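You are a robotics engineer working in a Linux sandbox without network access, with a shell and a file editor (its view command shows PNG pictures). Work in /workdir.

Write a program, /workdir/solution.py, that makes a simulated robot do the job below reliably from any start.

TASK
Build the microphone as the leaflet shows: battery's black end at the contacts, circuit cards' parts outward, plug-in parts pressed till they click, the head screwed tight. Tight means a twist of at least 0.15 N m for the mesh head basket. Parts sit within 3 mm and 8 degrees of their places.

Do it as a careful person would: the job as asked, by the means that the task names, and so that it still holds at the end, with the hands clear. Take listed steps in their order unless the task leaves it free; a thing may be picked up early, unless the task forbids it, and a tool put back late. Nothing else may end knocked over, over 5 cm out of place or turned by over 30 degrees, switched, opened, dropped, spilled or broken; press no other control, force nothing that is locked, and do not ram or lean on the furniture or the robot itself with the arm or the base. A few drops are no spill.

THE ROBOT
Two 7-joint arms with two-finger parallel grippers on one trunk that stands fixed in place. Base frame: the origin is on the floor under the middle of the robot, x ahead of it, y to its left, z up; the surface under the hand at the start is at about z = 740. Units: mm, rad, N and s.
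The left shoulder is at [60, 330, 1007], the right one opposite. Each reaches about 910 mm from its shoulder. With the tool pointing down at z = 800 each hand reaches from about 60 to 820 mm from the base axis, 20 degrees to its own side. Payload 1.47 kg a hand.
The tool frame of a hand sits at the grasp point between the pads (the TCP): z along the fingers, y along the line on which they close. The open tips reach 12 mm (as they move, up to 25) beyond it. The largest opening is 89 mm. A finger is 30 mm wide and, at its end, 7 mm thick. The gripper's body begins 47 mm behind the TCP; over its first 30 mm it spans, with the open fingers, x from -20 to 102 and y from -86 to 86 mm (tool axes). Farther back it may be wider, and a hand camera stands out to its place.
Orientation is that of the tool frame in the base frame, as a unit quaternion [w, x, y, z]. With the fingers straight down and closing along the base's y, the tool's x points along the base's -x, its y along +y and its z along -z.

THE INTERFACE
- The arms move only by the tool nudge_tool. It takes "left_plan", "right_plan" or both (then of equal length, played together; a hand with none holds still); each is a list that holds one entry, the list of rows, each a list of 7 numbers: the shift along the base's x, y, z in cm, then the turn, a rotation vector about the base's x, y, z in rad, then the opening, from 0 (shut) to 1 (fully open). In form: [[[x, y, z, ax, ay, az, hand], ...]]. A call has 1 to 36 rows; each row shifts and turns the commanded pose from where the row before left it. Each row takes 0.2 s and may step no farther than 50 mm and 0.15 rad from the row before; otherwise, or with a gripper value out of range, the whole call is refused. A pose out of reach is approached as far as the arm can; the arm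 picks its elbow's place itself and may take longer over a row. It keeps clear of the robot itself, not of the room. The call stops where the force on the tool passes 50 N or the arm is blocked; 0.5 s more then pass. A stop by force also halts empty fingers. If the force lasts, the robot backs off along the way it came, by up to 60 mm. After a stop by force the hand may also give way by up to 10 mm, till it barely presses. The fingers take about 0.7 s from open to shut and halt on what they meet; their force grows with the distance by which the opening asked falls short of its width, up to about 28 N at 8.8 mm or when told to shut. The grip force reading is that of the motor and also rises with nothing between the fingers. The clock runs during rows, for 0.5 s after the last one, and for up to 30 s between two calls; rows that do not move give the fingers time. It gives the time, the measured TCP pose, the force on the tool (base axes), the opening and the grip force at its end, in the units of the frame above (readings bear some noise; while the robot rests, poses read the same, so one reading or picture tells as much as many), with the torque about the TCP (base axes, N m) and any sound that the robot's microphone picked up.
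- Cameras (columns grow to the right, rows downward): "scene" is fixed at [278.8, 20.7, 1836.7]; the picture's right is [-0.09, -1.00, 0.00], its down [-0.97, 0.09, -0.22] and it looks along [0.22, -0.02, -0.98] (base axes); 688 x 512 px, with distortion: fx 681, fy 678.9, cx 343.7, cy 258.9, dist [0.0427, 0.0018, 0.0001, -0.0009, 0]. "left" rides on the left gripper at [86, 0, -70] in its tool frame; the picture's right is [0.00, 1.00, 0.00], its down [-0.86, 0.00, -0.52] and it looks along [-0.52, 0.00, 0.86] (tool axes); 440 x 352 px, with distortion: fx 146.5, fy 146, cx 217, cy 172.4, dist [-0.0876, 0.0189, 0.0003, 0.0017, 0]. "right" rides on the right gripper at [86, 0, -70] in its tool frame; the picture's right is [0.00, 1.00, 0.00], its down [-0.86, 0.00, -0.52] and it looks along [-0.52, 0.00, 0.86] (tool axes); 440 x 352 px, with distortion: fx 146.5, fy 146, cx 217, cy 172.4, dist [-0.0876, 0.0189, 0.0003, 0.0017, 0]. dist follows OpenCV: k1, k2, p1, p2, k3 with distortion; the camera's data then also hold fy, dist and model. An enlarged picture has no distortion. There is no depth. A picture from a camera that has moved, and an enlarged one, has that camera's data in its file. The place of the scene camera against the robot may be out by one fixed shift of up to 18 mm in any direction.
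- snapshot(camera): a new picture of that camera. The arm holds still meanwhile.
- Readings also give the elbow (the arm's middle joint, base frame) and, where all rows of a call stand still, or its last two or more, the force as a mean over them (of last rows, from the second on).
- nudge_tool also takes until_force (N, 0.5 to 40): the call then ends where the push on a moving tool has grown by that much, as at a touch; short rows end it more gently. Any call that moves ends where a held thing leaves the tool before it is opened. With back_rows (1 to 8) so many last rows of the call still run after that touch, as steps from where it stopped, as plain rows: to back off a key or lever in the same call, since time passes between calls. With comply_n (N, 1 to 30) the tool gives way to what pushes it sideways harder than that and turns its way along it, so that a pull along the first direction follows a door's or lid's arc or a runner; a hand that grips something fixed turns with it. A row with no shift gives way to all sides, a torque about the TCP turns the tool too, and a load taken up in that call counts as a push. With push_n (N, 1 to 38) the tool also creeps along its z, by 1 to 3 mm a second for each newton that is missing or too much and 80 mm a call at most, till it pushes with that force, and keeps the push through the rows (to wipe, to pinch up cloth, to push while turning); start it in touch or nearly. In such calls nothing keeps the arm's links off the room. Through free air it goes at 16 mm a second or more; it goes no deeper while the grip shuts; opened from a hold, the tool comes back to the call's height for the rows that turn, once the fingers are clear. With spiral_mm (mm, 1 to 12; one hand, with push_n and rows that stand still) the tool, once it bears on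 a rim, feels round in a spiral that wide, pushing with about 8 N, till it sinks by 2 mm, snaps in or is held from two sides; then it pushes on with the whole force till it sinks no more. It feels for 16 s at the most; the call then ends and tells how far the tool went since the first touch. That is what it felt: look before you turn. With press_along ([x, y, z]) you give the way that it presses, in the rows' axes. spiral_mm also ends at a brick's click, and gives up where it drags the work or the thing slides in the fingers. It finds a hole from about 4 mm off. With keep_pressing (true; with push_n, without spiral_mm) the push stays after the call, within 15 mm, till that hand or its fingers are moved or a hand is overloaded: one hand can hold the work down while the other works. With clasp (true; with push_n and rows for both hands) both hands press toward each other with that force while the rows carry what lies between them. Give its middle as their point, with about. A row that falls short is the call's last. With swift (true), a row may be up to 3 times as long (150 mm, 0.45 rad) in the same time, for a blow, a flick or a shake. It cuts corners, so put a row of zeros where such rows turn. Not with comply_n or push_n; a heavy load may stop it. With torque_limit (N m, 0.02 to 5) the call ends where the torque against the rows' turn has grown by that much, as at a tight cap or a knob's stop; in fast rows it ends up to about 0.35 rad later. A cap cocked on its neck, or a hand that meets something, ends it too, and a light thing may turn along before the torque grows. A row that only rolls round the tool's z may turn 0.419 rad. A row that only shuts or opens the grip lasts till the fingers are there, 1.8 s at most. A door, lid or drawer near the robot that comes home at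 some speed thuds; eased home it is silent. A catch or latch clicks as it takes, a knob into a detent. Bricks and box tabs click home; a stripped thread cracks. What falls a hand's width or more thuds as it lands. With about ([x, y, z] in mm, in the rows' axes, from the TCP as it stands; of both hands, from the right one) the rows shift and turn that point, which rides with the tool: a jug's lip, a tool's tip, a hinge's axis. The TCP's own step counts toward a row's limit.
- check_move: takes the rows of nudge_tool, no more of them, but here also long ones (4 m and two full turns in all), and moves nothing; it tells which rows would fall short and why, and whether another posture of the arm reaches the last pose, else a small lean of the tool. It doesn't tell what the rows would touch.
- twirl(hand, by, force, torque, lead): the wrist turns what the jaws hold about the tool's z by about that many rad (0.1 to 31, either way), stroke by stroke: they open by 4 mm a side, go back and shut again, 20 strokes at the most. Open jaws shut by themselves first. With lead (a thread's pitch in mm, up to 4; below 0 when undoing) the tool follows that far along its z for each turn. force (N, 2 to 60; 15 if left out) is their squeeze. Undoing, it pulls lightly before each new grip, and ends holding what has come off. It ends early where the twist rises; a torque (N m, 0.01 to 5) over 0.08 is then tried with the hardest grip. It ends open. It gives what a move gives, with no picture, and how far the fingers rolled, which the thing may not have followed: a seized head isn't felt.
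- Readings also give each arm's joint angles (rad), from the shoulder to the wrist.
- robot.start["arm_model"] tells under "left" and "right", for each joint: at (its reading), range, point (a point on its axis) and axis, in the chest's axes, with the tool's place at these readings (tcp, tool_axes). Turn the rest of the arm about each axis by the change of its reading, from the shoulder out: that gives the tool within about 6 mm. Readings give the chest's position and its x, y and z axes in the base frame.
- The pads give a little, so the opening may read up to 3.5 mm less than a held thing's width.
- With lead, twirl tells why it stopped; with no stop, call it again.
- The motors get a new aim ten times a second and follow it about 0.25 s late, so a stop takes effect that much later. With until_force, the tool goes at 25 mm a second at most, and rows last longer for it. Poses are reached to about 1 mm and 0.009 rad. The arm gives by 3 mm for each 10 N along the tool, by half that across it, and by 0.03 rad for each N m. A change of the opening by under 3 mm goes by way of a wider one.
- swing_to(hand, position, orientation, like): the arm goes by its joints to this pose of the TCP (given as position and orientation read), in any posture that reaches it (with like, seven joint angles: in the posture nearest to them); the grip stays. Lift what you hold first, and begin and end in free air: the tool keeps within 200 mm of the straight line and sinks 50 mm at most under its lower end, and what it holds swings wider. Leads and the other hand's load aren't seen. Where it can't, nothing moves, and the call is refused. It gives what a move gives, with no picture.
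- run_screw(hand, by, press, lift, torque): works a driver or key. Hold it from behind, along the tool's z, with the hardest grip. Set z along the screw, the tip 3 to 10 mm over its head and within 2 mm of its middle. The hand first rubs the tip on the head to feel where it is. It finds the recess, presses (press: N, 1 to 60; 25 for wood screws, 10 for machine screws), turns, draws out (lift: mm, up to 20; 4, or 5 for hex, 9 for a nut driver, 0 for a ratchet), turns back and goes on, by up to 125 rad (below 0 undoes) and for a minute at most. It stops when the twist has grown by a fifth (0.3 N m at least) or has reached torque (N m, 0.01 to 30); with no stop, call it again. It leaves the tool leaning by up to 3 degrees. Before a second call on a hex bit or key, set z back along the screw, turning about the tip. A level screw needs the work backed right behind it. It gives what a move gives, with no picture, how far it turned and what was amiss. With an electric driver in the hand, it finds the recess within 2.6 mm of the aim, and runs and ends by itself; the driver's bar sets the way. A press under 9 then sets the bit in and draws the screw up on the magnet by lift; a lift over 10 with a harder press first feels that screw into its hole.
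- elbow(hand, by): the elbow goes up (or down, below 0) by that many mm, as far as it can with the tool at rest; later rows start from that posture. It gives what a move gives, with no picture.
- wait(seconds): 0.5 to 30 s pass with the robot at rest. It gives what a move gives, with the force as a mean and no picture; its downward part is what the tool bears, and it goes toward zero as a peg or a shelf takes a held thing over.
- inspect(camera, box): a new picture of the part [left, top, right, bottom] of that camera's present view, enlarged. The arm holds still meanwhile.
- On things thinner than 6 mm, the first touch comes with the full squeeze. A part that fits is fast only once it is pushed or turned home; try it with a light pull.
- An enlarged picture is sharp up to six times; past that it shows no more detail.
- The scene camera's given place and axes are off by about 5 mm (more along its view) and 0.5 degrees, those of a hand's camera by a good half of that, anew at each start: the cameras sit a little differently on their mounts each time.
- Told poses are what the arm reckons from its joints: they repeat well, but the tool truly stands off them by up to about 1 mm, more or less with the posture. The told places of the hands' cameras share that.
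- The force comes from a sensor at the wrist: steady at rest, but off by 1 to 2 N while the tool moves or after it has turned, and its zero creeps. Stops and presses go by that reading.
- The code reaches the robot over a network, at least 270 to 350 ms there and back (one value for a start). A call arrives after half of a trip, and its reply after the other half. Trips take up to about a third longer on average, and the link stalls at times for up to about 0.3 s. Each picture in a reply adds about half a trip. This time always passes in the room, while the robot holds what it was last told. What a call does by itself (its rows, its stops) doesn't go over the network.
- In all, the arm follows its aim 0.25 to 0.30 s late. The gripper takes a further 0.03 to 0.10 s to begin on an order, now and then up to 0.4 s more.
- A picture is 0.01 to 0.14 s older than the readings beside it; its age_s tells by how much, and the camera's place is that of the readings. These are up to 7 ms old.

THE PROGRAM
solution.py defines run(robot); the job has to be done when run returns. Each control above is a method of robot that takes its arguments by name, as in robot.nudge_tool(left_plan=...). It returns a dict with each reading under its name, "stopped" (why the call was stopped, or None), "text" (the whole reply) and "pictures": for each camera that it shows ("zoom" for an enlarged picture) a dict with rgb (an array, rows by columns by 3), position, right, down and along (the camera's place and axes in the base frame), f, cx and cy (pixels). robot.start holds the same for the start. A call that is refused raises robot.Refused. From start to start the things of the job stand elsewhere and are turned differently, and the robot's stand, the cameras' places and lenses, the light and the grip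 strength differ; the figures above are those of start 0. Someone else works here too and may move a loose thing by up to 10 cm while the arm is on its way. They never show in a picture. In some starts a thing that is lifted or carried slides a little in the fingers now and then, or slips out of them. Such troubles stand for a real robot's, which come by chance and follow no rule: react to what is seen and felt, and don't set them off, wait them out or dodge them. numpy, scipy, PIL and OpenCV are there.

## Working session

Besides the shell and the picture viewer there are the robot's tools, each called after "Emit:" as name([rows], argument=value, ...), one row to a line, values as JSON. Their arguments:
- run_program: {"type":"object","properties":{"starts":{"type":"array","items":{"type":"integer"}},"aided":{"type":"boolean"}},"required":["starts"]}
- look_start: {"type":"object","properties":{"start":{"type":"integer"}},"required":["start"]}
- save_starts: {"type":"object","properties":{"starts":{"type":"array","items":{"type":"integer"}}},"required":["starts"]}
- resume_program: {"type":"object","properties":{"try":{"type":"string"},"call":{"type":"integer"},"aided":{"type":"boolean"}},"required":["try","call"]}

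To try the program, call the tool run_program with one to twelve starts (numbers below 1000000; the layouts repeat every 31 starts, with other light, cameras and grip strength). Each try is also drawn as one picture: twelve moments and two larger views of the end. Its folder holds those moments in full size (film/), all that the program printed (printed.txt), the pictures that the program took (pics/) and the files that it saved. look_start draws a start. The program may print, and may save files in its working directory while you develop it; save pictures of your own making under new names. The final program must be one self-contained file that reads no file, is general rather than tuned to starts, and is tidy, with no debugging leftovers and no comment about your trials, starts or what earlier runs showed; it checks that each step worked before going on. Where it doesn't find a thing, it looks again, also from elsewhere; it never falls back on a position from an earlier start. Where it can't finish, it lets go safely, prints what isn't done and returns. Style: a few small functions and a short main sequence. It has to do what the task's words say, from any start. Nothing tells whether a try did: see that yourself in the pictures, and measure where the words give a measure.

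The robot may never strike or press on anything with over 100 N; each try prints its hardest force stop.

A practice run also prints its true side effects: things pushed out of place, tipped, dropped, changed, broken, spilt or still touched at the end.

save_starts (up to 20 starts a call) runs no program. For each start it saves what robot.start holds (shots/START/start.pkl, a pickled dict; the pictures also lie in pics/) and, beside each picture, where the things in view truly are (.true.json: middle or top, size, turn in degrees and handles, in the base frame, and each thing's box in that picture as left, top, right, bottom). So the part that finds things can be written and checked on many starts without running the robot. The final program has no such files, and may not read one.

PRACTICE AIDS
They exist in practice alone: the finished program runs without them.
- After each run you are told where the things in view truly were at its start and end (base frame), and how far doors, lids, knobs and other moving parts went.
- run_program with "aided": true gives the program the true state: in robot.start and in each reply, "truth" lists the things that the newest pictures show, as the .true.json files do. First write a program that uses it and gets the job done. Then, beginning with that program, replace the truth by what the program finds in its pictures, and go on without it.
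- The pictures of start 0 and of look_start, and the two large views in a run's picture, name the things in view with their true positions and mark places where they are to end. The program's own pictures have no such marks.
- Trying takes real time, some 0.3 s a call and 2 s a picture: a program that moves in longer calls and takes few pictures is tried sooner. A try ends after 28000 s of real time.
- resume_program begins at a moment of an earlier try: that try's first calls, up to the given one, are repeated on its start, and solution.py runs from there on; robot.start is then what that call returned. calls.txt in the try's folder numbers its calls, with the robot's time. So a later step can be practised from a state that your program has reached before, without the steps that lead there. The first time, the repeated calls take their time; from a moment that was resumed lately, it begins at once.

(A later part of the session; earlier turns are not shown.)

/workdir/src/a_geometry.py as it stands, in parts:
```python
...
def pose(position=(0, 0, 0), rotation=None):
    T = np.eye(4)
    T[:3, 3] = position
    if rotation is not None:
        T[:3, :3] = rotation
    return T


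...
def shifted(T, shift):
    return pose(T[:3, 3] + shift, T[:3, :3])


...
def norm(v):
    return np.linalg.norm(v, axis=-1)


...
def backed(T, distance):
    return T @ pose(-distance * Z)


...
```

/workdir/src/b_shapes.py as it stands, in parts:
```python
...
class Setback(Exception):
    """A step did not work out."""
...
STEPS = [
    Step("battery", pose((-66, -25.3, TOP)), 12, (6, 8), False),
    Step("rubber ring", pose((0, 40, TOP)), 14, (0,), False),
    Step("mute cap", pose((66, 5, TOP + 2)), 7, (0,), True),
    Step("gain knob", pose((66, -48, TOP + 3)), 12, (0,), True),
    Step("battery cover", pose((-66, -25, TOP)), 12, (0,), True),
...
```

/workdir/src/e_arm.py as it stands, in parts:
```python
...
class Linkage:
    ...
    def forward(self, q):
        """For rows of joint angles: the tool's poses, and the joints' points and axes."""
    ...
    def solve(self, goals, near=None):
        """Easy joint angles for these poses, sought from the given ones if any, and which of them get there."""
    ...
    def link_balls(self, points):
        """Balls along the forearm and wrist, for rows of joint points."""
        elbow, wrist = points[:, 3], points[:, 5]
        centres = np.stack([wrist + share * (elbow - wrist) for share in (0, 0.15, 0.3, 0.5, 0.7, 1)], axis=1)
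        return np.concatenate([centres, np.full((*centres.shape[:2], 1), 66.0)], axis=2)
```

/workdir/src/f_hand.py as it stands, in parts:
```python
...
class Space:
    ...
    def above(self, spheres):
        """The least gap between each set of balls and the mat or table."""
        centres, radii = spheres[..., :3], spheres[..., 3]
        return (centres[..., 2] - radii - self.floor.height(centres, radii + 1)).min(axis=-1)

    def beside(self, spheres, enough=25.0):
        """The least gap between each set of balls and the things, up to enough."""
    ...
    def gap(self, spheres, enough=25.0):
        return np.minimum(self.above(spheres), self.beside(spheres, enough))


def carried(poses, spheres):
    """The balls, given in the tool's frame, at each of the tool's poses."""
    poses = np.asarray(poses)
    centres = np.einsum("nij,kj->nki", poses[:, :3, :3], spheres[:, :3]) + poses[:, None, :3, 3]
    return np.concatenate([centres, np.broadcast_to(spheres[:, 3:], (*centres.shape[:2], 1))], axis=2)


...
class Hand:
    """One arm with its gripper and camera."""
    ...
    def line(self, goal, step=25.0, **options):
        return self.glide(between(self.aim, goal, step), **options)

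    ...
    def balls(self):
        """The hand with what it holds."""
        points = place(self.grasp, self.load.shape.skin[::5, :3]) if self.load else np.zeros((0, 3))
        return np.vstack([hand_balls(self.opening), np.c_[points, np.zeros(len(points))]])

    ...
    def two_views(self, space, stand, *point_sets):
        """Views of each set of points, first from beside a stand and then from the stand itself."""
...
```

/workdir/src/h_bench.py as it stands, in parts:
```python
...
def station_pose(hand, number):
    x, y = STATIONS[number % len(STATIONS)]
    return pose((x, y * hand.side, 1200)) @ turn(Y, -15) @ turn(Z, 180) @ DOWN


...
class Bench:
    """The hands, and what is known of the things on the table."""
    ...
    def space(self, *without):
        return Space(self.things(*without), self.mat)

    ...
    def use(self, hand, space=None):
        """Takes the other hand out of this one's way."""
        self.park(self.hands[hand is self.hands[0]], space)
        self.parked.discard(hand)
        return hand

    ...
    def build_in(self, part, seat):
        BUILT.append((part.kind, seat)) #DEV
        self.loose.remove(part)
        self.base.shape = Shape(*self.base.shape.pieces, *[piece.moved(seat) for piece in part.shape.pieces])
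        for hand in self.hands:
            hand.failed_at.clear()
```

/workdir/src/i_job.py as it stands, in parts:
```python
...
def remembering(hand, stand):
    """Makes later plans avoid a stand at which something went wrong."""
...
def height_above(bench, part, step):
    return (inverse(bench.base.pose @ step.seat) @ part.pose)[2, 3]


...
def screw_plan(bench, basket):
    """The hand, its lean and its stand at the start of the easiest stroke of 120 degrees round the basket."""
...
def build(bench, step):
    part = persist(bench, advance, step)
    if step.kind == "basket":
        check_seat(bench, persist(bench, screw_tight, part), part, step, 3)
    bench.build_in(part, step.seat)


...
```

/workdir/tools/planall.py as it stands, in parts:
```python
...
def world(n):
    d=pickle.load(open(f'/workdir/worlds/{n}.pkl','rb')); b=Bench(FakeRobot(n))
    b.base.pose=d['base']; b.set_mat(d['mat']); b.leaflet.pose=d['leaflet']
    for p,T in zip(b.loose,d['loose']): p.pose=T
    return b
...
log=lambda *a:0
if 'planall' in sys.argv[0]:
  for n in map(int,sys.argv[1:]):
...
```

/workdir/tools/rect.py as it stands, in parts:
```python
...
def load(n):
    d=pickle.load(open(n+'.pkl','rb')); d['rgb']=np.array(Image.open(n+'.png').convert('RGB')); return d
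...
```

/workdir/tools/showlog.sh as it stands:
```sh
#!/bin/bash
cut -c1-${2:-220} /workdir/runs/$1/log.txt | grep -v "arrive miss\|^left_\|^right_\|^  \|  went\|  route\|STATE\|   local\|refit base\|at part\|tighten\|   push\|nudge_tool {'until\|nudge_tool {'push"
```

```bash
cd /workdir; grep -h PRESS -A1 runs/025_*/log.txt | grep "PRESS\|after" | cut -c1-170; for r in 4 12; do echo == $r; tools/showlog.sh 025_start$r 170 | grep -v "\] hold 0.[6-9]. 0.[6-9]\|touch:\|pushed\|examine\|relay spot" | awk '{k=$4$5$6$7$8$9$10$11$12; if(c[k]++<2)print}' | tail -32; done
```

```text
[121 195s 300r] PRESS battery touch at 1.3 [(8, 0.2, ''), (16, 0.1, ''), (25, -0.2, ''), (4, 0.0, '')]
[123 197s 302r]    after TRUE off [0.35 0.   1.8 ] yaw -0 tilt 0 foot 25
[181 274s 377r] PRESS none
[444 765s 840r] PRESS none
[122 197s 281r] PRESS battery touch at 1.2 [(8, -0.1, ''), (16, -0.1, ''), (25, 0.1, ''), (4, 0.0, '')]
[124 198s 282r]    after TRUE off [0.68 0.39 1.8 ] yaw 0 tilt 0 foot 25
[337 580s 649r] PRESS card touch at 11.1 [(8, -1.5, ''), (16, -4.4, ''), (25, -5.7, ''), (4, -5.6, '')]
[127 210s 310r] PRESS battery touch at 1.9 [(8, -0.2, ''), (16, -0.3, ''), (25, -0.3, ''), (4, -0.2, '')]
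[129 212s 313r]    after TRUE off [0.39 0.65 1.8 ] yaw 0 tilt 0 foot 25
[409 722s 856r] PRESS none
[438 775s 902r] PRESS none
[596 1049s 1173r] PRESS brass ring touch at 43.4 [(8, -1.7, ''), (16, -2.8, ''), (25, -11.0, 'pop'), (4, -8.8, 'pop')]
[119 196s 314r] PRESS battery touch at 2.1 [(8, -0.1, ''), (16, -0.1, ''), (25, -0.2, ''), (4, -0.1, '')]
[121 198s 316r]    after TRUE off [0.35 0.   1.8 ] yaw -1 tilt 0 foot 25
[134 219s 335r] PRESS none
[347 615s 692r] PRESS card touch at 10.5 [(8, -6.3, ''), (16, -6.3, ''), (25, -6.4, ''), (4, -6.3, '')]
[349 616s 694r]    after TRUE off [-1.15  0.    0.7 ] yaw 0 tilt 1 foot 65
[434 764s 860r] PRESS card touch at 10.9 [(8, -1.3, ''), (16, -1.9, ''), (25, -8.4, ''), (4, -8.2, '')]
[436 765s 862r]    after TRUE off [ 0.18 -1.03  0.7 ] yaw 0 tilt 0 foot 65
[604 1085s 1166r] PRESS none
== 4
[36 8s 52r] base found 0.811546842651459 (546.4,-59.3,747.8) yaw -89.8 z(0.005,0.014,1.00)
[43 56s 67r] calib left base 4 (550.4,-59.5,748.3) yaw -89.8 z(-0.002,0.000,1.00) [ 3.93  1.45 -3.82 -0.1  -0.18 -0.27]
[50 78s 80r] calib right base 4 (549.7,-59.9,748.4) yaw -90.1 z(0.000,0.001,1.00) [-0.3   2.58 -0.76  0.12  0.21  0.32]
[87 92s 112r] survey base 0.75 mat (528.5,-58.8,749.1) yaw -90.2 z(0.000,0.001,1.00)
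[87 92s 242r] survey battery 0.30 rubber ring 0.82 mute cap 0.82 gain knob 0.68 (BAD e408 t83) battery cover 0.91 frame 0.58 tube 0.68 deck 0.82 saddle 0.81 capsule 0.52 
[87 92s 247r] ===== battery left 3.6 26.4 [ 0.    7.47 12.38] lean 15 slope 15 46.4
[112 179s 291r] SEAT battery [0.73 0.24 0.27] [ 0.09  0.02  0.4  -0.03 -0.41 -0.76] TRUE off [0.35 0.   1.8 ] yaw -1 tilt 0 foot 25
[119 196s 314r] PRESS battery touch at 2.1 [(8, -0.1, ''), (16, -0.1, ''), (25, -0.2, ''), (4, -0.1, '')]
[121 198s 316r]    after TRUE off [0.35 0.   1.8 ] yaw -1 tilt 0 foot 25
[121 198s 323r] ===== rubber ring left 1.1 43.7 [0. 0. 4.] lean 0 slope 0 63.7
[150 244s 367r] SEAT rubber ring [0.83 0.8 ] [-0.12 -0.08  0.48  0.25 -0.18  0.01] TRUE off [ 0.  -0.   1.5] yaw -19 tilt 0 foot 25
[150 244s 370r] ===== mute cap right 0.6 17.8 [ 0.   -0.02  7.32] lean 15 slope 15 37.8
[184 307s 424r] SEAT mute cap [0.73 0.77] [ 0.01 -0.06  7.26 -0.03 -0.07 -0.2 ] TRUE off [0.   0.   1.65] yaw -0 tilt 0 foot 27
[190 315s 430r] SEAT mute cap [0.79 0.76] [-0.32 -0.43  1.01 -0.52 -0.76  0.1 ] TRUE off [0.   0.   1.65] yaw -0 tilt 0 foot 27
[190 315s 443r] ===== gain knob right 12.6 25.3 [ 0.    0.29 -2.36] lean 75 slope 22 45.3
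[195 341s 455r] SETBACK the gain knob is not where it was seen
[233 354s 485r] survey base 0.69 mat (529.7,-59.0,749.1) yaw -90.0 z(0.000,0.001,1.00)
[233 354s 511r] survey gain knob 0.50 (BAD e518 t80) battery cover 0.78 frame 0.36 tube 0.70 deck 0.78 saddle 0.86 capsule 0.35 (BAD e541 t-84) basket 0.46 (BAD e7 t1)
[237 413s 578r] SETBACK no free way for the right hand
[237 413s 625r] SETBACK no free way for the right hand
[257 729s 1514r] Traceback (most recent call last):
<run_path>.Setback: giving up

== 12
[250 420s 519r] SETBACK no free way for the left hand
[250 420s 520r] ===== frame left 1.0 36.5 [ 0.  0. 58.] lean 0 slope 0 56.5
[252 428s 525r] ===== frame left 1.3 36.5 [ 0.    7.14 59.63] lean 30 slope 30 56.5
[254 436s 531r] ===== frame left 1.3 36.5 [ 0.   -7.14 59.63] lean 30 slope 30 56.5
[256 440s 535r] ===== frame left 1.3 36.5 [ 0.    7.14 59.63] lean 30 slope 30 56.5
[258 448s 541r] ===== frame left 1.4 16 [-4.64  0.   63.96] lean 30 slope 30 36
[261 454s 547r] ===== frame left 1.6 36.5 [ 0.   -7.14 59.63] lean 30 slope 30 56.5
[264 462s 553r] ===== frame left 1.7 16 [ 4.64 -0.   63.96] lean 30 slope 30 36
[267 469s 558r] ===== frame left 1.7 16 [-4.64  0.   63.96] lean 30 slope 30 36
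[269 478s 563r] ===== frame left 2.3 36.5 [ 0.   13.05 64.46] lean 60 slope 60 56.5
[272 485s 569r] ===== frame left 2.3 36.5 [ 0.   13.05 64.46] lean 60 slope 60 56.5
[274 494s 575r] ===== frame right 2.0 36.5 [ 0.    7.14 59.63] lean 30 slope 30 56.5
[278 508s 587r] ===== frame right 2.0 36.5 [ 0.   -7.14 59.63] lean 30 slope 30 56.5
[280 518s 594r] ===== frame left 2.6 16 [-20.16   0.    78.09] lean 60 slope 60 36
[284 532s 607r] ===== frame right 2.1 16 [-4.64  0.   63.96] lean 30 slope 30 36
[289 551s 622r] ===== frame right 2.1 16 [ 4.64 -0.   63.96] lean 30 slope 30 36
[291 560s 629r] ===== frame left 3.0 48 [-0.41 -0.24 22.07] lean 45 slope 45 68
[295 577s 642r] ===== frame left 2.6 48 [ 2.81  3.34 23.84] lean 45 slope 45 68
[297 585s 649r] ===== frame left 2.6 16 [ 2.7  -0.   61.92] lean 15 slope 15 36
[301 598s 659r] ===== frame right 2.9 16 [-12.48   0.    64.79] lean 60 slope 60 36
[305 619s 671r] ===== frame right 2.9 16 [12.48 -0.   64.79] lean 60 slope 60 36
[306 625s 674r]     nudge_tool {} {'right hand out of reach, approached as far as the arm can': 'row 18 (row 18: the arm would meet the other arm; short by 3.0 mm and 0.0
[306 625s 674r]    short [-33.33 -15.81 -85.07   0.87   0.28  -0.53] [ 1.37  0.66 -0.17  1.64 -1.45  0.69  1.04]
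[307 626s 674r]     nudge_tool {} {'right hand out of reach, approached as far as the arm can': 'row 1 (row 1: the arm would meet the other arm; short by 10.0 mm and 0.12
[307 626s 674r]    short [-33.53 -15.81 -85.37   0.87   0.28  -0.53] [ 1.37  0.66 -0.17  1.64 -1.45  0.69  1.04]
[308 627s 675r]    short [-33.53 -15.71 -85.27   0.87   0.28  -0.53] [ 1.37  0.66 -0.17  1.64 -1.45  0.69  1.04]
[308 627s 675r] SETBACK the right hand did not get through: out of reach
[308 627s 675r] ===== frame right 3.1 36.5 [ 0.   13.05 64.46] lean 60 slope 60 56.5
[311 636s 682r] ===== frame left 3.7 48 [-8.68  5.01 29.49] lean 45 slope 45 68
[324 666s 705r] Traceback (most recent call last):
<run_path>.Setback: giving up
```

```bash
cd /workdir && for r in 9 13 14; do echo == $r; tools/showlog.sh 025_start$r 200 | grep -v "\] hold 0.[6-9]. 0.[6-9]\|relay spot\|PRESS\|after TRUE" | awk '{k=$4$5$6$7$8$9$10$11$12; if(c[k]++<2)print}' > /tmp/l$r.txt; done; grep -n "=====\|SETBACK\|SEAT" /tmp/l9.txt | cut -c1-150 | tail -32;  tail -12 /tmp/l9.txt; grep "refit base\|base found\|survey base" runs/025_start9/log.txt | tail -12 | cut -c1-150
```

```text
== 9
== 13
== 14
39:[263 438s 541r] ===== frame left 1.4 16 [ 4.64 -0.   63.96] lean 30 slope 30 36
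40:[265 443s 544r] SETBACK no free way for the left hand
41:[265 443s 545r] ===== frame left 1.4 16 [-4.64  0.   63.96] lean 30 slope 30 36
42:[267 451s 550r] ===== frame left 1.7 36.5 [ 0.    4.65 51.59] lean 45 slope 45 56.5
43:[270 457s 555r] ===== frame left 1.7 36.5 [ 0.    4.65 51.59] lean 45 slope 45 56.5
44:[272 464s 560r] ===== frame right 1.7 16 [ 2.7  -0.   61.92] lean 15 slope 15 36
45:[276 481s 568r] SETBACK no free way for the right hand
46:[276 481s 569r] ===== frame left 1.8 36.5 [ 0.   -4.65 51.59] lean 45 slope 45 56.5
50:[309 538s 627r] SEAT frame [0.72 0.67] [-0.42  0.25  1.23 -0.27 -0.21  0.09] TRUE off [-0.7  -0.01  1.  ] yaw 0 tilt 0 foot 27
51:[309 538s 630r] ===== card left 2.6 27.8 [ 0.    1.06 53.45] lean 45 slope 47 47.8
55:[339 586s 670r] SEAT card [0.75 0.7  0.64 0.51 0.36 0.34 0.33 0.31 0.24] [ 0.05  0.02 -0.09 -0.73 -0.39  0.15] TRUE off [-0.58  0.02  0.7 ] yaw 0 t
56:[349 616s 695r] ===== card left 1.3 2 [ 5.85 -0.   54.99] lean 30 slope 30 22
58:[369 654s 724r] SETBACK the desk base is not where it was seen
64:[426 734s 839r] SEAT card [0.74 0.69 0.71 0.68 0.52 0.46 0.39 0.33 0.38] [ 0.02 -0.23 -0.33  1.29 -0.6   0.18] TRUE off [ 1.18 -1.03  0.7 ] yaw 0 t
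66:[436 765s 863r] ===== tube left 0.8 48 [ 0.   -8.61 33.09] lean 30 slope 30 68
70:[465 817s 909r] SEAT tube [0.73 0.66] [ 0.12  0.23 -0.93 -0.14  0.4   0.34] TRUE off [ 0.3  -0.01  0.8 ] yaw 20 tilt 0 foot 59
71:[465 817s 917r] ===== deck right 1.4 43 [ 1.   -1.    6.46] lean 15 slope 15 63
75:[494 874s 965r] SEAT deck [0.84 0.81] [-0.45 -0.71  1.79 -0.48 -0.47  0.11] TRUE off [ 0.3  -0.01  1.6 ] yaw 1 tilt 0 foot 131
76:[494 874s 969r] ===== saddle right 5.5 17.8 [  0.   -10.11  18.01] lean 30 slope 60 37.8
82:[497 884s 973r] SETBACK the right hand did not get through: out of reach
83:[497 884s 977r] ===== saddle right 6.5 17.8 [ 0.    0.72 26.15] lean 60 slope 30 37.8
86:[507 903s 999r] SETBACK no free way for the right hand
87:[507 903s 1008r] ===== relay saddle 6.3 slope 30
89:[512 922s 1027r] ===== saddle right 5.3 17.8 [  0.   -10.11  18.01] lean 30 slope 60 37.8
93:[541 967s 1066r] SEAT saddle [0.94 0.89] [-0.14 -0.03  0.59  0.32 -0.34 -0.03] TRUE off [ 0.3  -0.01  1.55] yaw 1 tilt 0 foot 137
94:[541 967s 1069r] ===== capsule left 4.1 29.9 [ 0.  -1.5 25.1] lean 90 slope 0 49.9
98:[573 1030s 1119r] SEAT capsule [0.79 0.37] [-0.    0.1   0.63 -2.28 -0.09  0.49] TRUE off [ 0.3  -0.01  1.02] yaw 1 tilt 0 foot 155
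99:[573 1030s 1123r] ===== brass ring right 2.8 51.6 [ 0.   -0.29  2.9 ] lean 15 slope 15 71.6
103:[604 1085s 1165r] SEAT brass ring [0.91 0.86] [ 0.17 -0.23  2.06  0.4  -0.5   0.1 ] TRUE off [-0.7  -1.01  1.05] yaw -44 tilt 0 foot 135
104:[604 1085s 1168r] ===== basket right 1.1 50.8 [ 0.    9.26 19.47] lean 30 slope 30 70.8
107:[618 1114s 1204r] ===== relay basket 0.1 slope 30
108:[618 1114s 1213r] ===== relay basket 0.1 slope 30
[579 1050s 1134r] examine brass ring ['2851/0.40'] (635.3,-278.8,761.1) yaw 178.7 z(0.000,-0.001,1.00) [-0.26  1.28  0.1   0.07 -0.   -0.  ]
[600 1082s 1161r] touch: left 0.9 of 13.0 [ 0.2 -0.1  0.4]
[600 1082s 1161r] pushed: left 0.9  [ 0.2 -0.1  0.4] [ 0.3   0.13  2.93 -0.08  0.05 -0.18]
[604 1085s 1165r] SEAT brass ring [0.91 0.86] [ 0.17 -0.23  2.06  0.4  -0.5   0.1 ] TRUE off [-0.7  -1.01  1.05] yaw -44 tilt 0 foot 135
[604 1085s 1168r] ===== basket right 1.1 50.8 [ 0.    9.26 19.47] lean 30 slope 30 70.8
[609 1098s 1176r] examine basket ['4859/0.55', '4920/0.55', '932/0.10', '0/0.00', '0/0.00', '355/0.05', '501/0.07', '121/0.01', '149/0.01'] (780.0,-453.7,748.7) yaw 4.1 z(-0.011,-0.004,1.00) [ 0.27  0
[618 1114s 1186r] hold 0.58 0.69 50.7 [-0.51  0.32 -0.52  0.74  2.85 -0.29] [ 0.57 -0.13 -2.06 -0.05  0.67 -0.02]
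[618 1114s 1204r] ===== relay basket 0.1 slope 30
[618 1114s 1213r] ===== relay basket 0.1 slope 30
[618 1114s 1247r] Traceback (most recent call last):
<run_path>.Setback: giving up

[250 408s 511r] refit base 0.7381594031157027 [-0.83  0.22 -0.32 -0.08  0.31  0.12]
[298 521s 608r] refit base 0.5288850680711938 [ 1.43 -0.43 -0.26 -0.04  0.1  -0.13]
[329 572s 658r] refit base 0.6375509992739536 [-0.51 -0.98 -0.15 -0.08 -0.1  -0.03]
[369 654s 724r] refit base 0.22152455302905472 [-1.46 -1.48  0.75  0.06  0.06  1.08]
[406 666s 765r] survey base 0.29 mat (634.7,-95.0,748.9) yaw -91.3 z(0.000,0.000,1.00)
[406 666s 776r] base found 0.5456810900517525 (705.3,-67.0,748.1) yaw -178.4 z(-0.004,0.010,1.00)
[414 709s 805r] refit base 0.6526232421192976 [ 1.8  -1.07  2.28  0.09  0.26  0.01]
[457 801s 893r] refit base 0.660369907529464 [ 1.16  1.28  0.2   0.27 -0.09 -0.01]
[484 860s 949r] refit base 0.618709799413404 [-1.18  1.31 -1.23  0.23  0.24 -0.03]
[530 950s 1051r] refit base 0.5541021467077135 [ 0.13  0.66  0.   -0.03 -0.16 -0.04]
[561 1013s 1103r] refit base 0.5910333497765394 [ 1.54 -1.96  0.07  0.21 -0.06  0.03]
[594 1069s 1152r] refit base 0.5827678329971706 [-1.42  0.5  -1.81 -0.2   0.1   0.23]
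```

```bash
cd /workdir && tail -42 /tmp/l13.txt | cut -c1-180; echo; sed -n '/===== card/,$p' /tmp/l14.txt | head -50 | cut -c1-180
```

```text
[444 765s 840r] SEAT card [0.95 0.9  0.12 0.11 0.06 0.05 0.06 0.02 0.03] [ 0.   -0.    0.31 -0.02 -0.37  0.28] TRUE off [ 1.85  1.   -0.3 ] yaw 1 tilt 1 foot 64
[444 765s 841r] ===== card left 3.5 2 [ 9.95 -0.   59.49] lean 60 slope 60 22
[451 794s 855r] examine card ['1014/0.37'] (734.6,175.3,748.9) yaw -90.3 z(-0.042,-0.006,1.00) [-0.77  0.49  0.29  0.39 -0.43 -0.06]
[459 805s 863r] hold 0.00 0.67 1.9 [ 0.03 -0.02  0.03  0.06  0.05 -0.03] [20.41 -0.27 19.5   0.29 53.02  0.17]
[501 832s 904r] survey base 0.63 mat (629.3,-159.9,748.8) yaw -90.2 z(0.001,0.001,1.00)
[501 832s 914r] survey card 0.71 tube 0.62 (BAD e5 t-0) deck 0.50 saddle 0.78 capsule 0.56 basket 0.36 (BAD e9 t1)
[501 832s 923r] ===== card left 22.8 27.8 [ 0. -3. 29.] lean 90 slope 2 47.8
[507 879s 937r] examine card ['3230/0.64', '3230/0.64', '3185/0.63', '1921/0.30', '1780/0.27', '0/0.00'] (491.4,15.4,754.4) yaw 118.3 z(0.880,0.475,0.00) [-0.41 -0.23 -0.38  0.3  -
[512 888s 945r] ===== relay card 20.1 slope 3
[515 897s 952r] set down card 0.09154376356843841 (510.2,-25.2,755.1) yaw 180.0 z(0.000,1.000,0.00)
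[517 899s 959r] ===== card left 22.8 27.8 [ 0. -3. 29.] lean 90 slope 3 47.8
[522 909s 969r] examine card ['2981/0.59', '2979/0.59', '2981/0.59', '1515/0.23', '1654/0.26'] (510.2,-25.6,755.7) yaw -180.0 z(-0.001,1.000,-0.00) [-0.03 -0.4   0.54 -0.19 -0.57  
[528 919s 980r] ===== relay card 20.2 slope 3
[531 926s 987r] set down card 0.25081716979389057 (510.7,-25.7,755.3) yaw -179.8 z(-0.003,1.000,-0.00)
[538 939s 1010r] examine card ['3035/0.60', '3055/0.61', '3035/0.60', '1739/0.27', '1720/0.27'] (510.3,36.7,755.0) yaw 0.1 z(0.001,-1.000,-0.00) [  0.02   0.41  -0.04   1.94   0.01
[542 954s 1028r] examine card ['2054/0.41', '2054/0.41', '2114/0.42', '923/0.14', '118/0.02'] (510.3,-26.2,755.5) yaw 180.0 z(0.001,1.000,0.01) [ -0.25  -0.85   0.76   1.05  -0.7  
[542 954s 1034r] ===== card left 22.7 27.8 [ 0. -4. 29.] lean 90 slope 2 47.8
[546 969s 1043r] examine card ['2893/0.57', '2893/0.57', '2908/0.58', '1638/0.25', '1643/0.26'] (510.3,37.5,754.6) yaw -0.0 z(-0.000,-1.000,-0.01) [   0.19    1.7    -1.46   -0.92 
[546 969s 1048r] ===== card left 23.0 27.8 [ 0. -3. 29.] lean 90 slope 2 47.8
[550 984s 1058r] examine card ['2628/0.52', '2612/0.52', '2628/0.52', '1476/0.23', '1384/0.21'] (510.4,36.4,755.2) yaw 0.2 z(0.003,-1.000,-0.01) [ 0.2  -1.13  0.77 -0.24 -0.11  0.1
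[556 994s 1066r] ===== relay card 20.5 slope 3
[559 1007s 1075r] set down card 0.19654336359894842 (509.0,-26.8,755.3) yaw -179.7 z(-0.005,1.000,-0.00)
[566 1019s 1092r] examine card ['2651/0.52', '2707/0.54', '2651/0.52', '1356/0.21', '1337/0.21', '0/0.00'] (508.7,35.2,755.3) yaw 0.1 z(0.002,-1.000,0.00) [  0.21  -0.     0.33   1
[566 1019s 1100r] ===== card left 22.7 27.8 [ 0. -3. 29.] lean 90 slope 2 47.8
[570 1034s 1109r] examine card ['2753/0.55', '2753/0.55', '2723/0.54', '1573/0.25', '1510/0.23'] (508.5,34.6,755.2) yaw 0.3 z(0.005,-1.000,-0.00) [-0.11 -0.61 -0.24  0.17  0.32  0.
[576 1043s 1116r] ===== relay card 20.4 slope 3
[579 1053s 1122r] set down card -0.23855464728501374 (542.6,6.1,754.8) yaw -89.9 z(-1.000,-0.002,-0.00)
[586 1065s 1137r] examine card ['3383/0.67', '3383/0.67', '3352/0.66', '1910/0.30', '1822/0.28', '0/0.00'] (542.5,5.9,754.7) yaw -90.2 z(-1.000,0.003,0.00) [-0.04  0.04 -0.29  0.88
[591 1073s 1146r] ===== relay card 20.5 slope 3
[594 1080s 1151r] set down card -0.15051952261796941 (540.2,5.0,754.9) yaw -89.9 z(-1.000,-0.001,-0.00)
[601 1094s 1169r] examine card ['3112/0.62', '3110/0.62', '3112/0.62', '1659/0.26', '1573/0.24', '0/0.00'] (540.2,4.8,754.3) yaw -89.9 z(-1.000,-0.002,0.01) [-0.02 -0.14 -0.46  0.9
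[612 1113s 1181r] set down card -0.09377123465810655 (541.6,5.6,754.9) yaw -89.9 z(-1.000,-0.001,0.00)
[619 1125s 1198r] examine card ['2972/0.59', '2968/0.59', '2972/0.59', '1439/0.22', '1417/0.22', '0/0.00'] (541.8,5.5,754.5) yaw -89.8 z(-1.000,-0.004,0.01) [ 0.11 -0.07 -0.29  0.9
[627 1138s 1210r] ===== relay card 20.2 slope 3
[630 1145s 1215r] set down card 0.16981855509800425 (541.6,5.7,755.2) yaw -89.9 z(-1.000,-0.002,0.00)
[637 1156s 1228r] examine card ['3212/0.64', '3209/0.64', '3213/0.64', '1664/0.26', '1631/0.25', '0/0.00'] (541.4,5.4,755.3) yaw -90.1 z(-1.000,0.001,-0.00) [-0.21 -0.11  0.24  0.9
[642 1165s 1237r] ===== relay card 20.1 slope 3
[645 1175s 1244r] set down card 0.055601659123226455 (509.6,-25.5,755.0) yaw 180.0 z(0.001,1.000,0.00)
[652 1186s 1262r] examine card ['2687/0.53', '2687/0.53', '2740/0.55', '1414/0.22', '1384/0.22'] (509.6,36.9,755.5) yaw -0.2 z(-0.004,-1.000,0.01) [  0.19   0.29   0.96   0.54   1.
[652 1186s 1262r] Traceback (most recent call last):
<run_path>.Setback: giving up


[300 512s 590r] ===== card left 1.0 2 [ 5.05 -0.   54.68] lean 15 slope 15 22
[305 528s 599r] examine card ['711/0.30'] (639.7,313.4,749.0) yaw -91.0 z(-0.038,-0.004,1.00) [ 1.13  0.31 -0.3   0.21 -0.19  0.  ]
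[326 556s 625r] touch: left -2.3 of 44.0 [0.  0.  0.1]
[326 556s 625r] pushed: left -2.3  [0.  0.  0.1] [ 0.25 -1.09 19.71 -0.21 -0.21 -0.  ]
[330 559s 629r] SEAT card [0.84 0.7  0.59 0.5  0.45 0.44 0.39 0.38 0.44] [-0.11  0.02  0.91  0.14 -0.49  0.2 ] TRUE off [-0.94  0.3   0.7 ] yaw 0 tilt 0 foot 65
[338 581s 651r]     nudge_tool {} {'heard': 'pop'}
[339 581s 653r] ===== card left 1.0 2 [-5.05  0.   54.68] lean 15 slope 15 22
[344 591s 665r] examine card ['738/0.26'] (641.1,388.1,749.3) yaw -91.5 z(-0.020,-0.007,1.00) [ 1.76 -0.1   0.09  0.41  0.85 -0.52]
[365 624s 691r] touch: left -2.0 of 44.0 [-0.3  0.3 -0.1]
[365 624s 691r] pushed: left -2.0  [-0.3  0.3 -0.1] [ 0.05  0.   20.   -0.07  0.11 -0.21]
[366 625s 692r]     nudge_tool {} {'heard': 'thud'}
[369 627s 694r] SEAT card [ 0.01 -0.04 -0.03 -0.04 -0.03  0.01  0.01 -0.01 -0.02] [ 0.01 -0.    0.2  -0.01 -0.06 -0.  ] TRUE off [ 97.14 -15.72 -99.3 ] yaw -2 tilt 90 foot -8
[375 639s 703r] SEAT card [0.19 0.12 0.11 0.1  0.1  0.1  0.08 0.07 0.06] [ 0.84 -0.17  1.83 -0.85 -0.01  0.47] TRUE off [ 97.14 -15.72 -99.3 ] yaw -2 tilt 90 foot -8
[375 639s 703r] SETBACK the card does not sit in its place
[413 652s 736r] survey base 0.53 mat (529.8,55.0,749.1) yaw -91.0 z(-0.000,-0.001,1.00)
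[413 652s 752r] survey card 0.51 tube 0.63 (BAD e6 t-0) deck 0.55 (BAD e2 t180) saddle 0.79 capsule 0.55 basket 0.55
[419 707s 789r] examine card ['4052/0.56', '4049/0.56', '2731/0.38', '686/0.17', '3127/0.55', '565/0.14'] (767.7,56.6,739.8) yaw 84.2 z(-0.995,0.101,0.01) [-0.1  -1.67 -1.06 -0.17 
[419 707s 803r] SETBACK there is no room to take the card
[448 734s 830r] survey base 0.42 mat (528.5,55.3,749.1) yaw -90.9 z(-0.000,-0.001,1.00)
[448 734s 838r] base found 0.6880878844888664 (591.5,81.4,748.0) yaw -94.1 z(0.015,0.002,1.00)
[448 734s 848r] survey card 0.63 tube 0.51 (BAD e6 t-1) deck 0.51 saddle 0.67 capsule 0.61 basket 0.53
[454 783s 877r] examine card ['3262/0.45', '3261/0.45', '2037/0.36'] (768.0,57.9,739.7) yaw 84.1 z(-0.995,0.102,0.02) [ 2.01 -1.49 -0.91  0.73  0.14 -0.04]
[454 783s 892r] SETBACK there is no room to take the card
[491 805s 925r] survey base 0.43 mat (529.6,54.8,749.1) yaw -91.0 z(-0.000,-0.000,1.00)
[491 805s 931r] base found 0.7481129693632489 (592.7,80.1,748.0) yaw -94.0 z(0.002,-0.013,1.00)
[491 805s 946r] survey card 0.31 (BAD e22 t-5) tube 0.72 (BAD e7 t-0) deck 0.47 saddle 0.74 capsule 0.49 basket 0.59
[497 861s 990r] examine card ['1115/0.15', '630/0.15', '0/0.00', '0/0.00', '686/0.19', '0/0.00', '1028/0.19', '991/0.18'] (631.9,428.9,758.2) yaw 123.1 z(-0.835,-0.550,-0.03) [ 0.5
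[497 861s 990r] SETBACK the card is not where it was seen
[534 874s 1016r] survey base 0.45 mat (529.2,54.8,749.1) yaw -90.9 z(-0.000,-0.000,1.00)
[534 874s 1023r] survey card 0.63 tube 0.72 (BAD e7 t-0) deck 0.53 saddle 0.72 capsule 0.51 basket 0.54
[540 921s 1054r] examine card ['4820/0.68', '4820/0.68', '3174/0.45', '3592/0.65', '3608/0.65', '419/0.11'] (768.3,57.5,740.1) yaw 84.7 z(-0.995,0.092,0.02) [ 1.71 -1.58 -0.31  0.4
[577 946s 1103r] survey base 0.50 mat (530.0,55.1,749.1) yaw -91.0 z(-0.000,-0.000,1.00)
[577 946s 1115r] survey card 0.52 tube 0.64 (BAD e6 t-0) deck 0.56 (BAD e2 t180) saddle 0.79 capsule 0.58 basket 0.58
[583 999s 1151r] examine card ['3538/0.59', '3538/0.59', '2299/0.39', '2578/0.55', '1400/0.31', '1166/0.20'] (768.4,57.9,741.3) yaw 84.2 z(-0.995,0.101,0.00) [ 0.52 -0.64  0.36  0.
[612 1026s 1200r] survey base 0.41 mat (528.3,55.1,749.1) yaw -91.0 z(-0.000,-0.000,1.00)
[612 1026s 1209r] base found 0.6886010252327734 (591.3,80.4,748.2) yaw -94.1 z(0.013,0.003,1.00)
[612 1026s 1223r] survey card 0.36 (BAD e23 t-2) tube 0.54 (BAD e7 t-1) deck 0.50 saddle 0.69 capsule 0.54 basket 0.52
[612 1026s 1224r] ===== card left 10.3 27.8 [ 0.    4.72 49.55] lean 60 slope 34 47.8
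[618 1067s 1241r] examine card ['0/0.00', '992/0.27', '659/0.17', '0/0.00', '889/0.24', '699/0.18', '0/0.00', '0/0.00', '649/0.09'] (630.3,430.8,764.1) yaw 171.3 z(-0.850,-0.527,-0
[618 1067s 1242r] ===== card left 3.0 2 [-1.29  0.   64.49] lean 60 slope 31 22
[623 1077s 1250r] examine card ['1336/0.40', '1159/0.33', '207/0.05', '239/0.07', '475/0.13', '1244/0.37', '529/0.28'] (631.7,432.8,763.4) yaw 133.4 z(-0.849,-0.529,-0.00) [ 1.46  
[631 1090s 1258r] SETBACK the fingers did not close on the card
[631 1090s 1259r] ===== card left 2.9 2 [-4.76  0.   62.49] lean 60 slope 30 22
[635 1099s 1266r] examine card ['0/0.00', '173/0.05', '473/0.12', '213/0.07', '273/0.08', '54/0.01', '0/0.00', '152/0.07'] (599.3,390.8,756.2) yaw 125.2 z(0.734,0.645,0.21) [ 16.37
[672 1126s 1311r] survey base 0.43 mat (529.2,54.7,749.1) yaw -91.0 z(-0.000,-0.000,1.00)
[672 1126s 1319r] base found 0.7433191796503941 (592.0,79.8,748.2) yaw -94.1 z(0.002,-0.018,1.00)
[672 1126s 1329r] survey card 0.41 (BAD e18 t-16) tube 0.71 (BAD e7 t-0) deck 0.52 saddle 0.75 capsule 0.51 basket 0.58
[672 1126s 1333r] ===== card left 10.9 27.8 [ 0.    2.99 27.45] lean 120 slope 39 47.8
[678 1174s 1356r] examine card ['0/0.00', '8/0.00', '298/0.06', '150/0.03', '54/0.01', '684/0.17', '630/0.16', '4/0.00', '461/0.16', '604/0.23', '0/0.00'] (640.2,436.2,755.7) yaw -
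[678 1174s 1356r] SETBACK the card is not where it was seen
```

```bash
cd /workdir && cat > tools/dry.py <<'E'
__name__='x'
exec(open('/workdir/tools/planall.py').read().replace("'planall' in sys.argv[0]","0"))
V=int(os.environ.get('V',0)); OUT=[]
def log(*a):
    if V: print(*a)
    if a and a[0]=='=====': OUT.append(f"{a[1][:7] if a[1]!='battery cover' else 'cover'}:{a[2][0]}{float(a[3]):.0f}")
    if a and a[0]=='===== relay': OUT.append('RELAY')
    if a and a[0]=='SETBACK': OUT.append(f'**{a[1]} @{WHERE[0]}**')
WHERE=['']
_print=print
def print(*a,**k):
    if a and isinstance(a[0],Exception):
        tb=traceback.extract_tb(a[0].__traceback__); WHERE[0]='/'.join(t.name for t in tb[2:]); return
    _print(*a,**k)
def glide(s,poses,**o):
    for T in poses:
        (q,),(ok,)=s.arm.solve([T],s.joints); s.joints=q
    s.pose=s.aim=poses[-1]; s.opening=max(s.asked,s.width if s.load else 0); s.stopped=''; CALLS[0]+=1
    if s.load: s.load.pose=s.pose@s.grasp
    if not ok: OUT.append('(unreached)')
    return True
Hand.glide=glide; Hand.view=lambda *a,**k:None
def swing(s,goal): s.pose=s.aim=goal; s.joints=s.arm.solve([goal])[0][0]
Hand.swing=swing
def examine(b,hand,part,views): part.examined=True
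Bench.examine=examine; Bench.refit_base=lambda *a:0; Bench.read_overviews=lambda *a:0
overview=lambda h:0
check_hold=lambda h:0
def close_on(hand,part,goal,width): hand.line(goal,6); hand.asked=0; hand.opening=width
def feel_home(bench,hand,step,drop): hand.line(shifted(hand.aim,-(height_above(bench,hand.load,step)-drop)*Z)); hand.heard='snap'; return True
def check_seat(bench,hand,part,step,highest): part.pose=bench.base.pose@step.seat
def screw_tight(bench,basket):
    hand,lean,stand=screw_plan(bench,basket); OUT.append(f'screw:{hand.name[0]}{lean}')
    with remembering(bench.use(hand),stand): hand.two_views(bench.space(),stand._replace(pose=backed(stand.pose,65)),basket.corners)
    return hand
def persist(bench,action,*arguments):
    for _ in range(int(os.environ.get('N',7))):
        try:
            r=action(bench,*arguments)
            if r: return r
        except Setback as e: print(e); log('SETBACK',e)
    raise Setback('giving up')
def dryrun(b,first=0,last=15):
    for h in b.hands: h.swing(station_pose(h,0))
    b.stale=False
    for k,step in enumerate(STEPS[:last]):
        try:
            if k<first: raise Setback
            build(b,step)
        except Setback:
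            if k>=first: OUT.append('**GAVE UP**')
            for h in b.hands: h.load=None; h.swing(station_pose(h,0)); b.parked.clear()
            b.stale=False; b.build_in(next(p for p in b.loose if p.kind==step.kind),step.seat)
if 'dry.py' in sys.argv[0]:
  for a in sys.argv[1:]:
    n,*r=map(int,a.split(':')); b=world(n); OUT.clear(); t0=time.time()
    dryrun(b,*r)
    print(n,' '.join(OUT),'%.0fs'%(time.time()-t0),flush=True)
E
cat > tools/mkworld2.py <<'E'
__name__='x'
exec(open('/workdir/tools/det.py').read())
for a in sys.argv[1:]:
    d=pickle.load(open(f'runs/{a}/state_0.pkl','rb')); n=int(a.split('start')[1])%31
    pickle.dump(dict(base=d['base'],mat=d['holders'],leaflet=d['leaflet'],loose=[T for k,T,q in d['loose']]),open(f'worlds/{n}.pkl','wb'))
E
export OMP_NUM_THREADS=1 OPENBLAS_NUM_THREADS=1; python3 tools/mkworld2.py 024_start1 024_start2 025_start9 025_start12 025_start13 025_start14 025_start3; N=3 timeout 500 python3 tools/dry.py 12:5:6 9:5:6 9:13:14 1:5:6
```

```text
12 frame:l1 **no free way for the left hand @fetch/take/two_views/travel** frame:l1 **no free way for the left hand @fetch/take/two_views/travel** frame:l1 **no free way for the left hand @fetch/take/two_views/travel** **GAVE UP** 5s
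9 frame:l1 **no free way for the left hand @fetch/take/two_views/travel** frame:l1 **no free way for the left hand @fetch/take/two_views/travel** frame:l1 **no free way for the left hand @fetch/take/two_views/travel** **GAVE UP** 3s
9 basket:r1 **no free way for the right hand @deliver/insert/two_views/travel** **no free way for the right hand @deliver/insert/two_views/travel** **GAVE UP** 8s
1 frame:l1 **no free way for the left hand @fetch/take/two_views/travel** frame:l1 **no free way for the left hand @fetch/take/two_views/travel** frame:l1 **no free way for the left hand @fetch/take/two_views/travel** **GAVE UP** 4s
```

```bash
cd /workdir && export OMP_NUM_THREADS=1 OPENBLAS_NUM_THREADS=1; cat > /tmp/t.py <<'E'
exec(open('/workdir/tools/dry.py').read())
r0=Hand.route
def route(s,space,goal):
    w=r0(s,space,goal)
    if w is None:
        arm=s.arm; q0=arm.solve([s.pose],s.joints)[0][0]; way=np.linspace(q0,goal,12); P,pts,_=arm.forward(way)
        print('from',s.pose[:3,3],q0,'to',P[-1][:3,3],goal,s.opening)
        B=carried(P,s.balls()); L=arm.link_balls(pts)
        print(' hand',space.beside(B),'\n above',space.above(B),'\n link',space.gap(L),'\n self',norm(P[:,:2,3]-arm.shoulder[:2])-150)
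    return w
Hand.route=route
os.environ['N']='1'
for n,k in((12,5),(9,13)):
    dryrun(world(n),k,k+1)
E
python3 /tmp/t.py
```

```text
from [383.98 282.71 862.51] [ 0.15 -0.32 -0.01  2.69  0.    0.77  0.46] to [459.94 307.69 852.24] [ 0.05 -0.05 -0.    2.46  0.    0.74  0.37] 36.0
 hand [25.   25.   25.   25.   19.99 14.05  9.67  8.61  8.81  9.12  9.54 10.06] 
 above [98.16 98.12 88.96 88.56 87.95 87.2  86.27 85.16 83.87 82.39 80.75 78.92] 
 link [25. 25. 25. 25. 25. 25. 25. 25. 25. 25. 25. 25.] 
 self [177.41 184.04 190.69 197.35 204.01 210.69 217.36 224.03 230.69 237.33 243.96 250.57]
```

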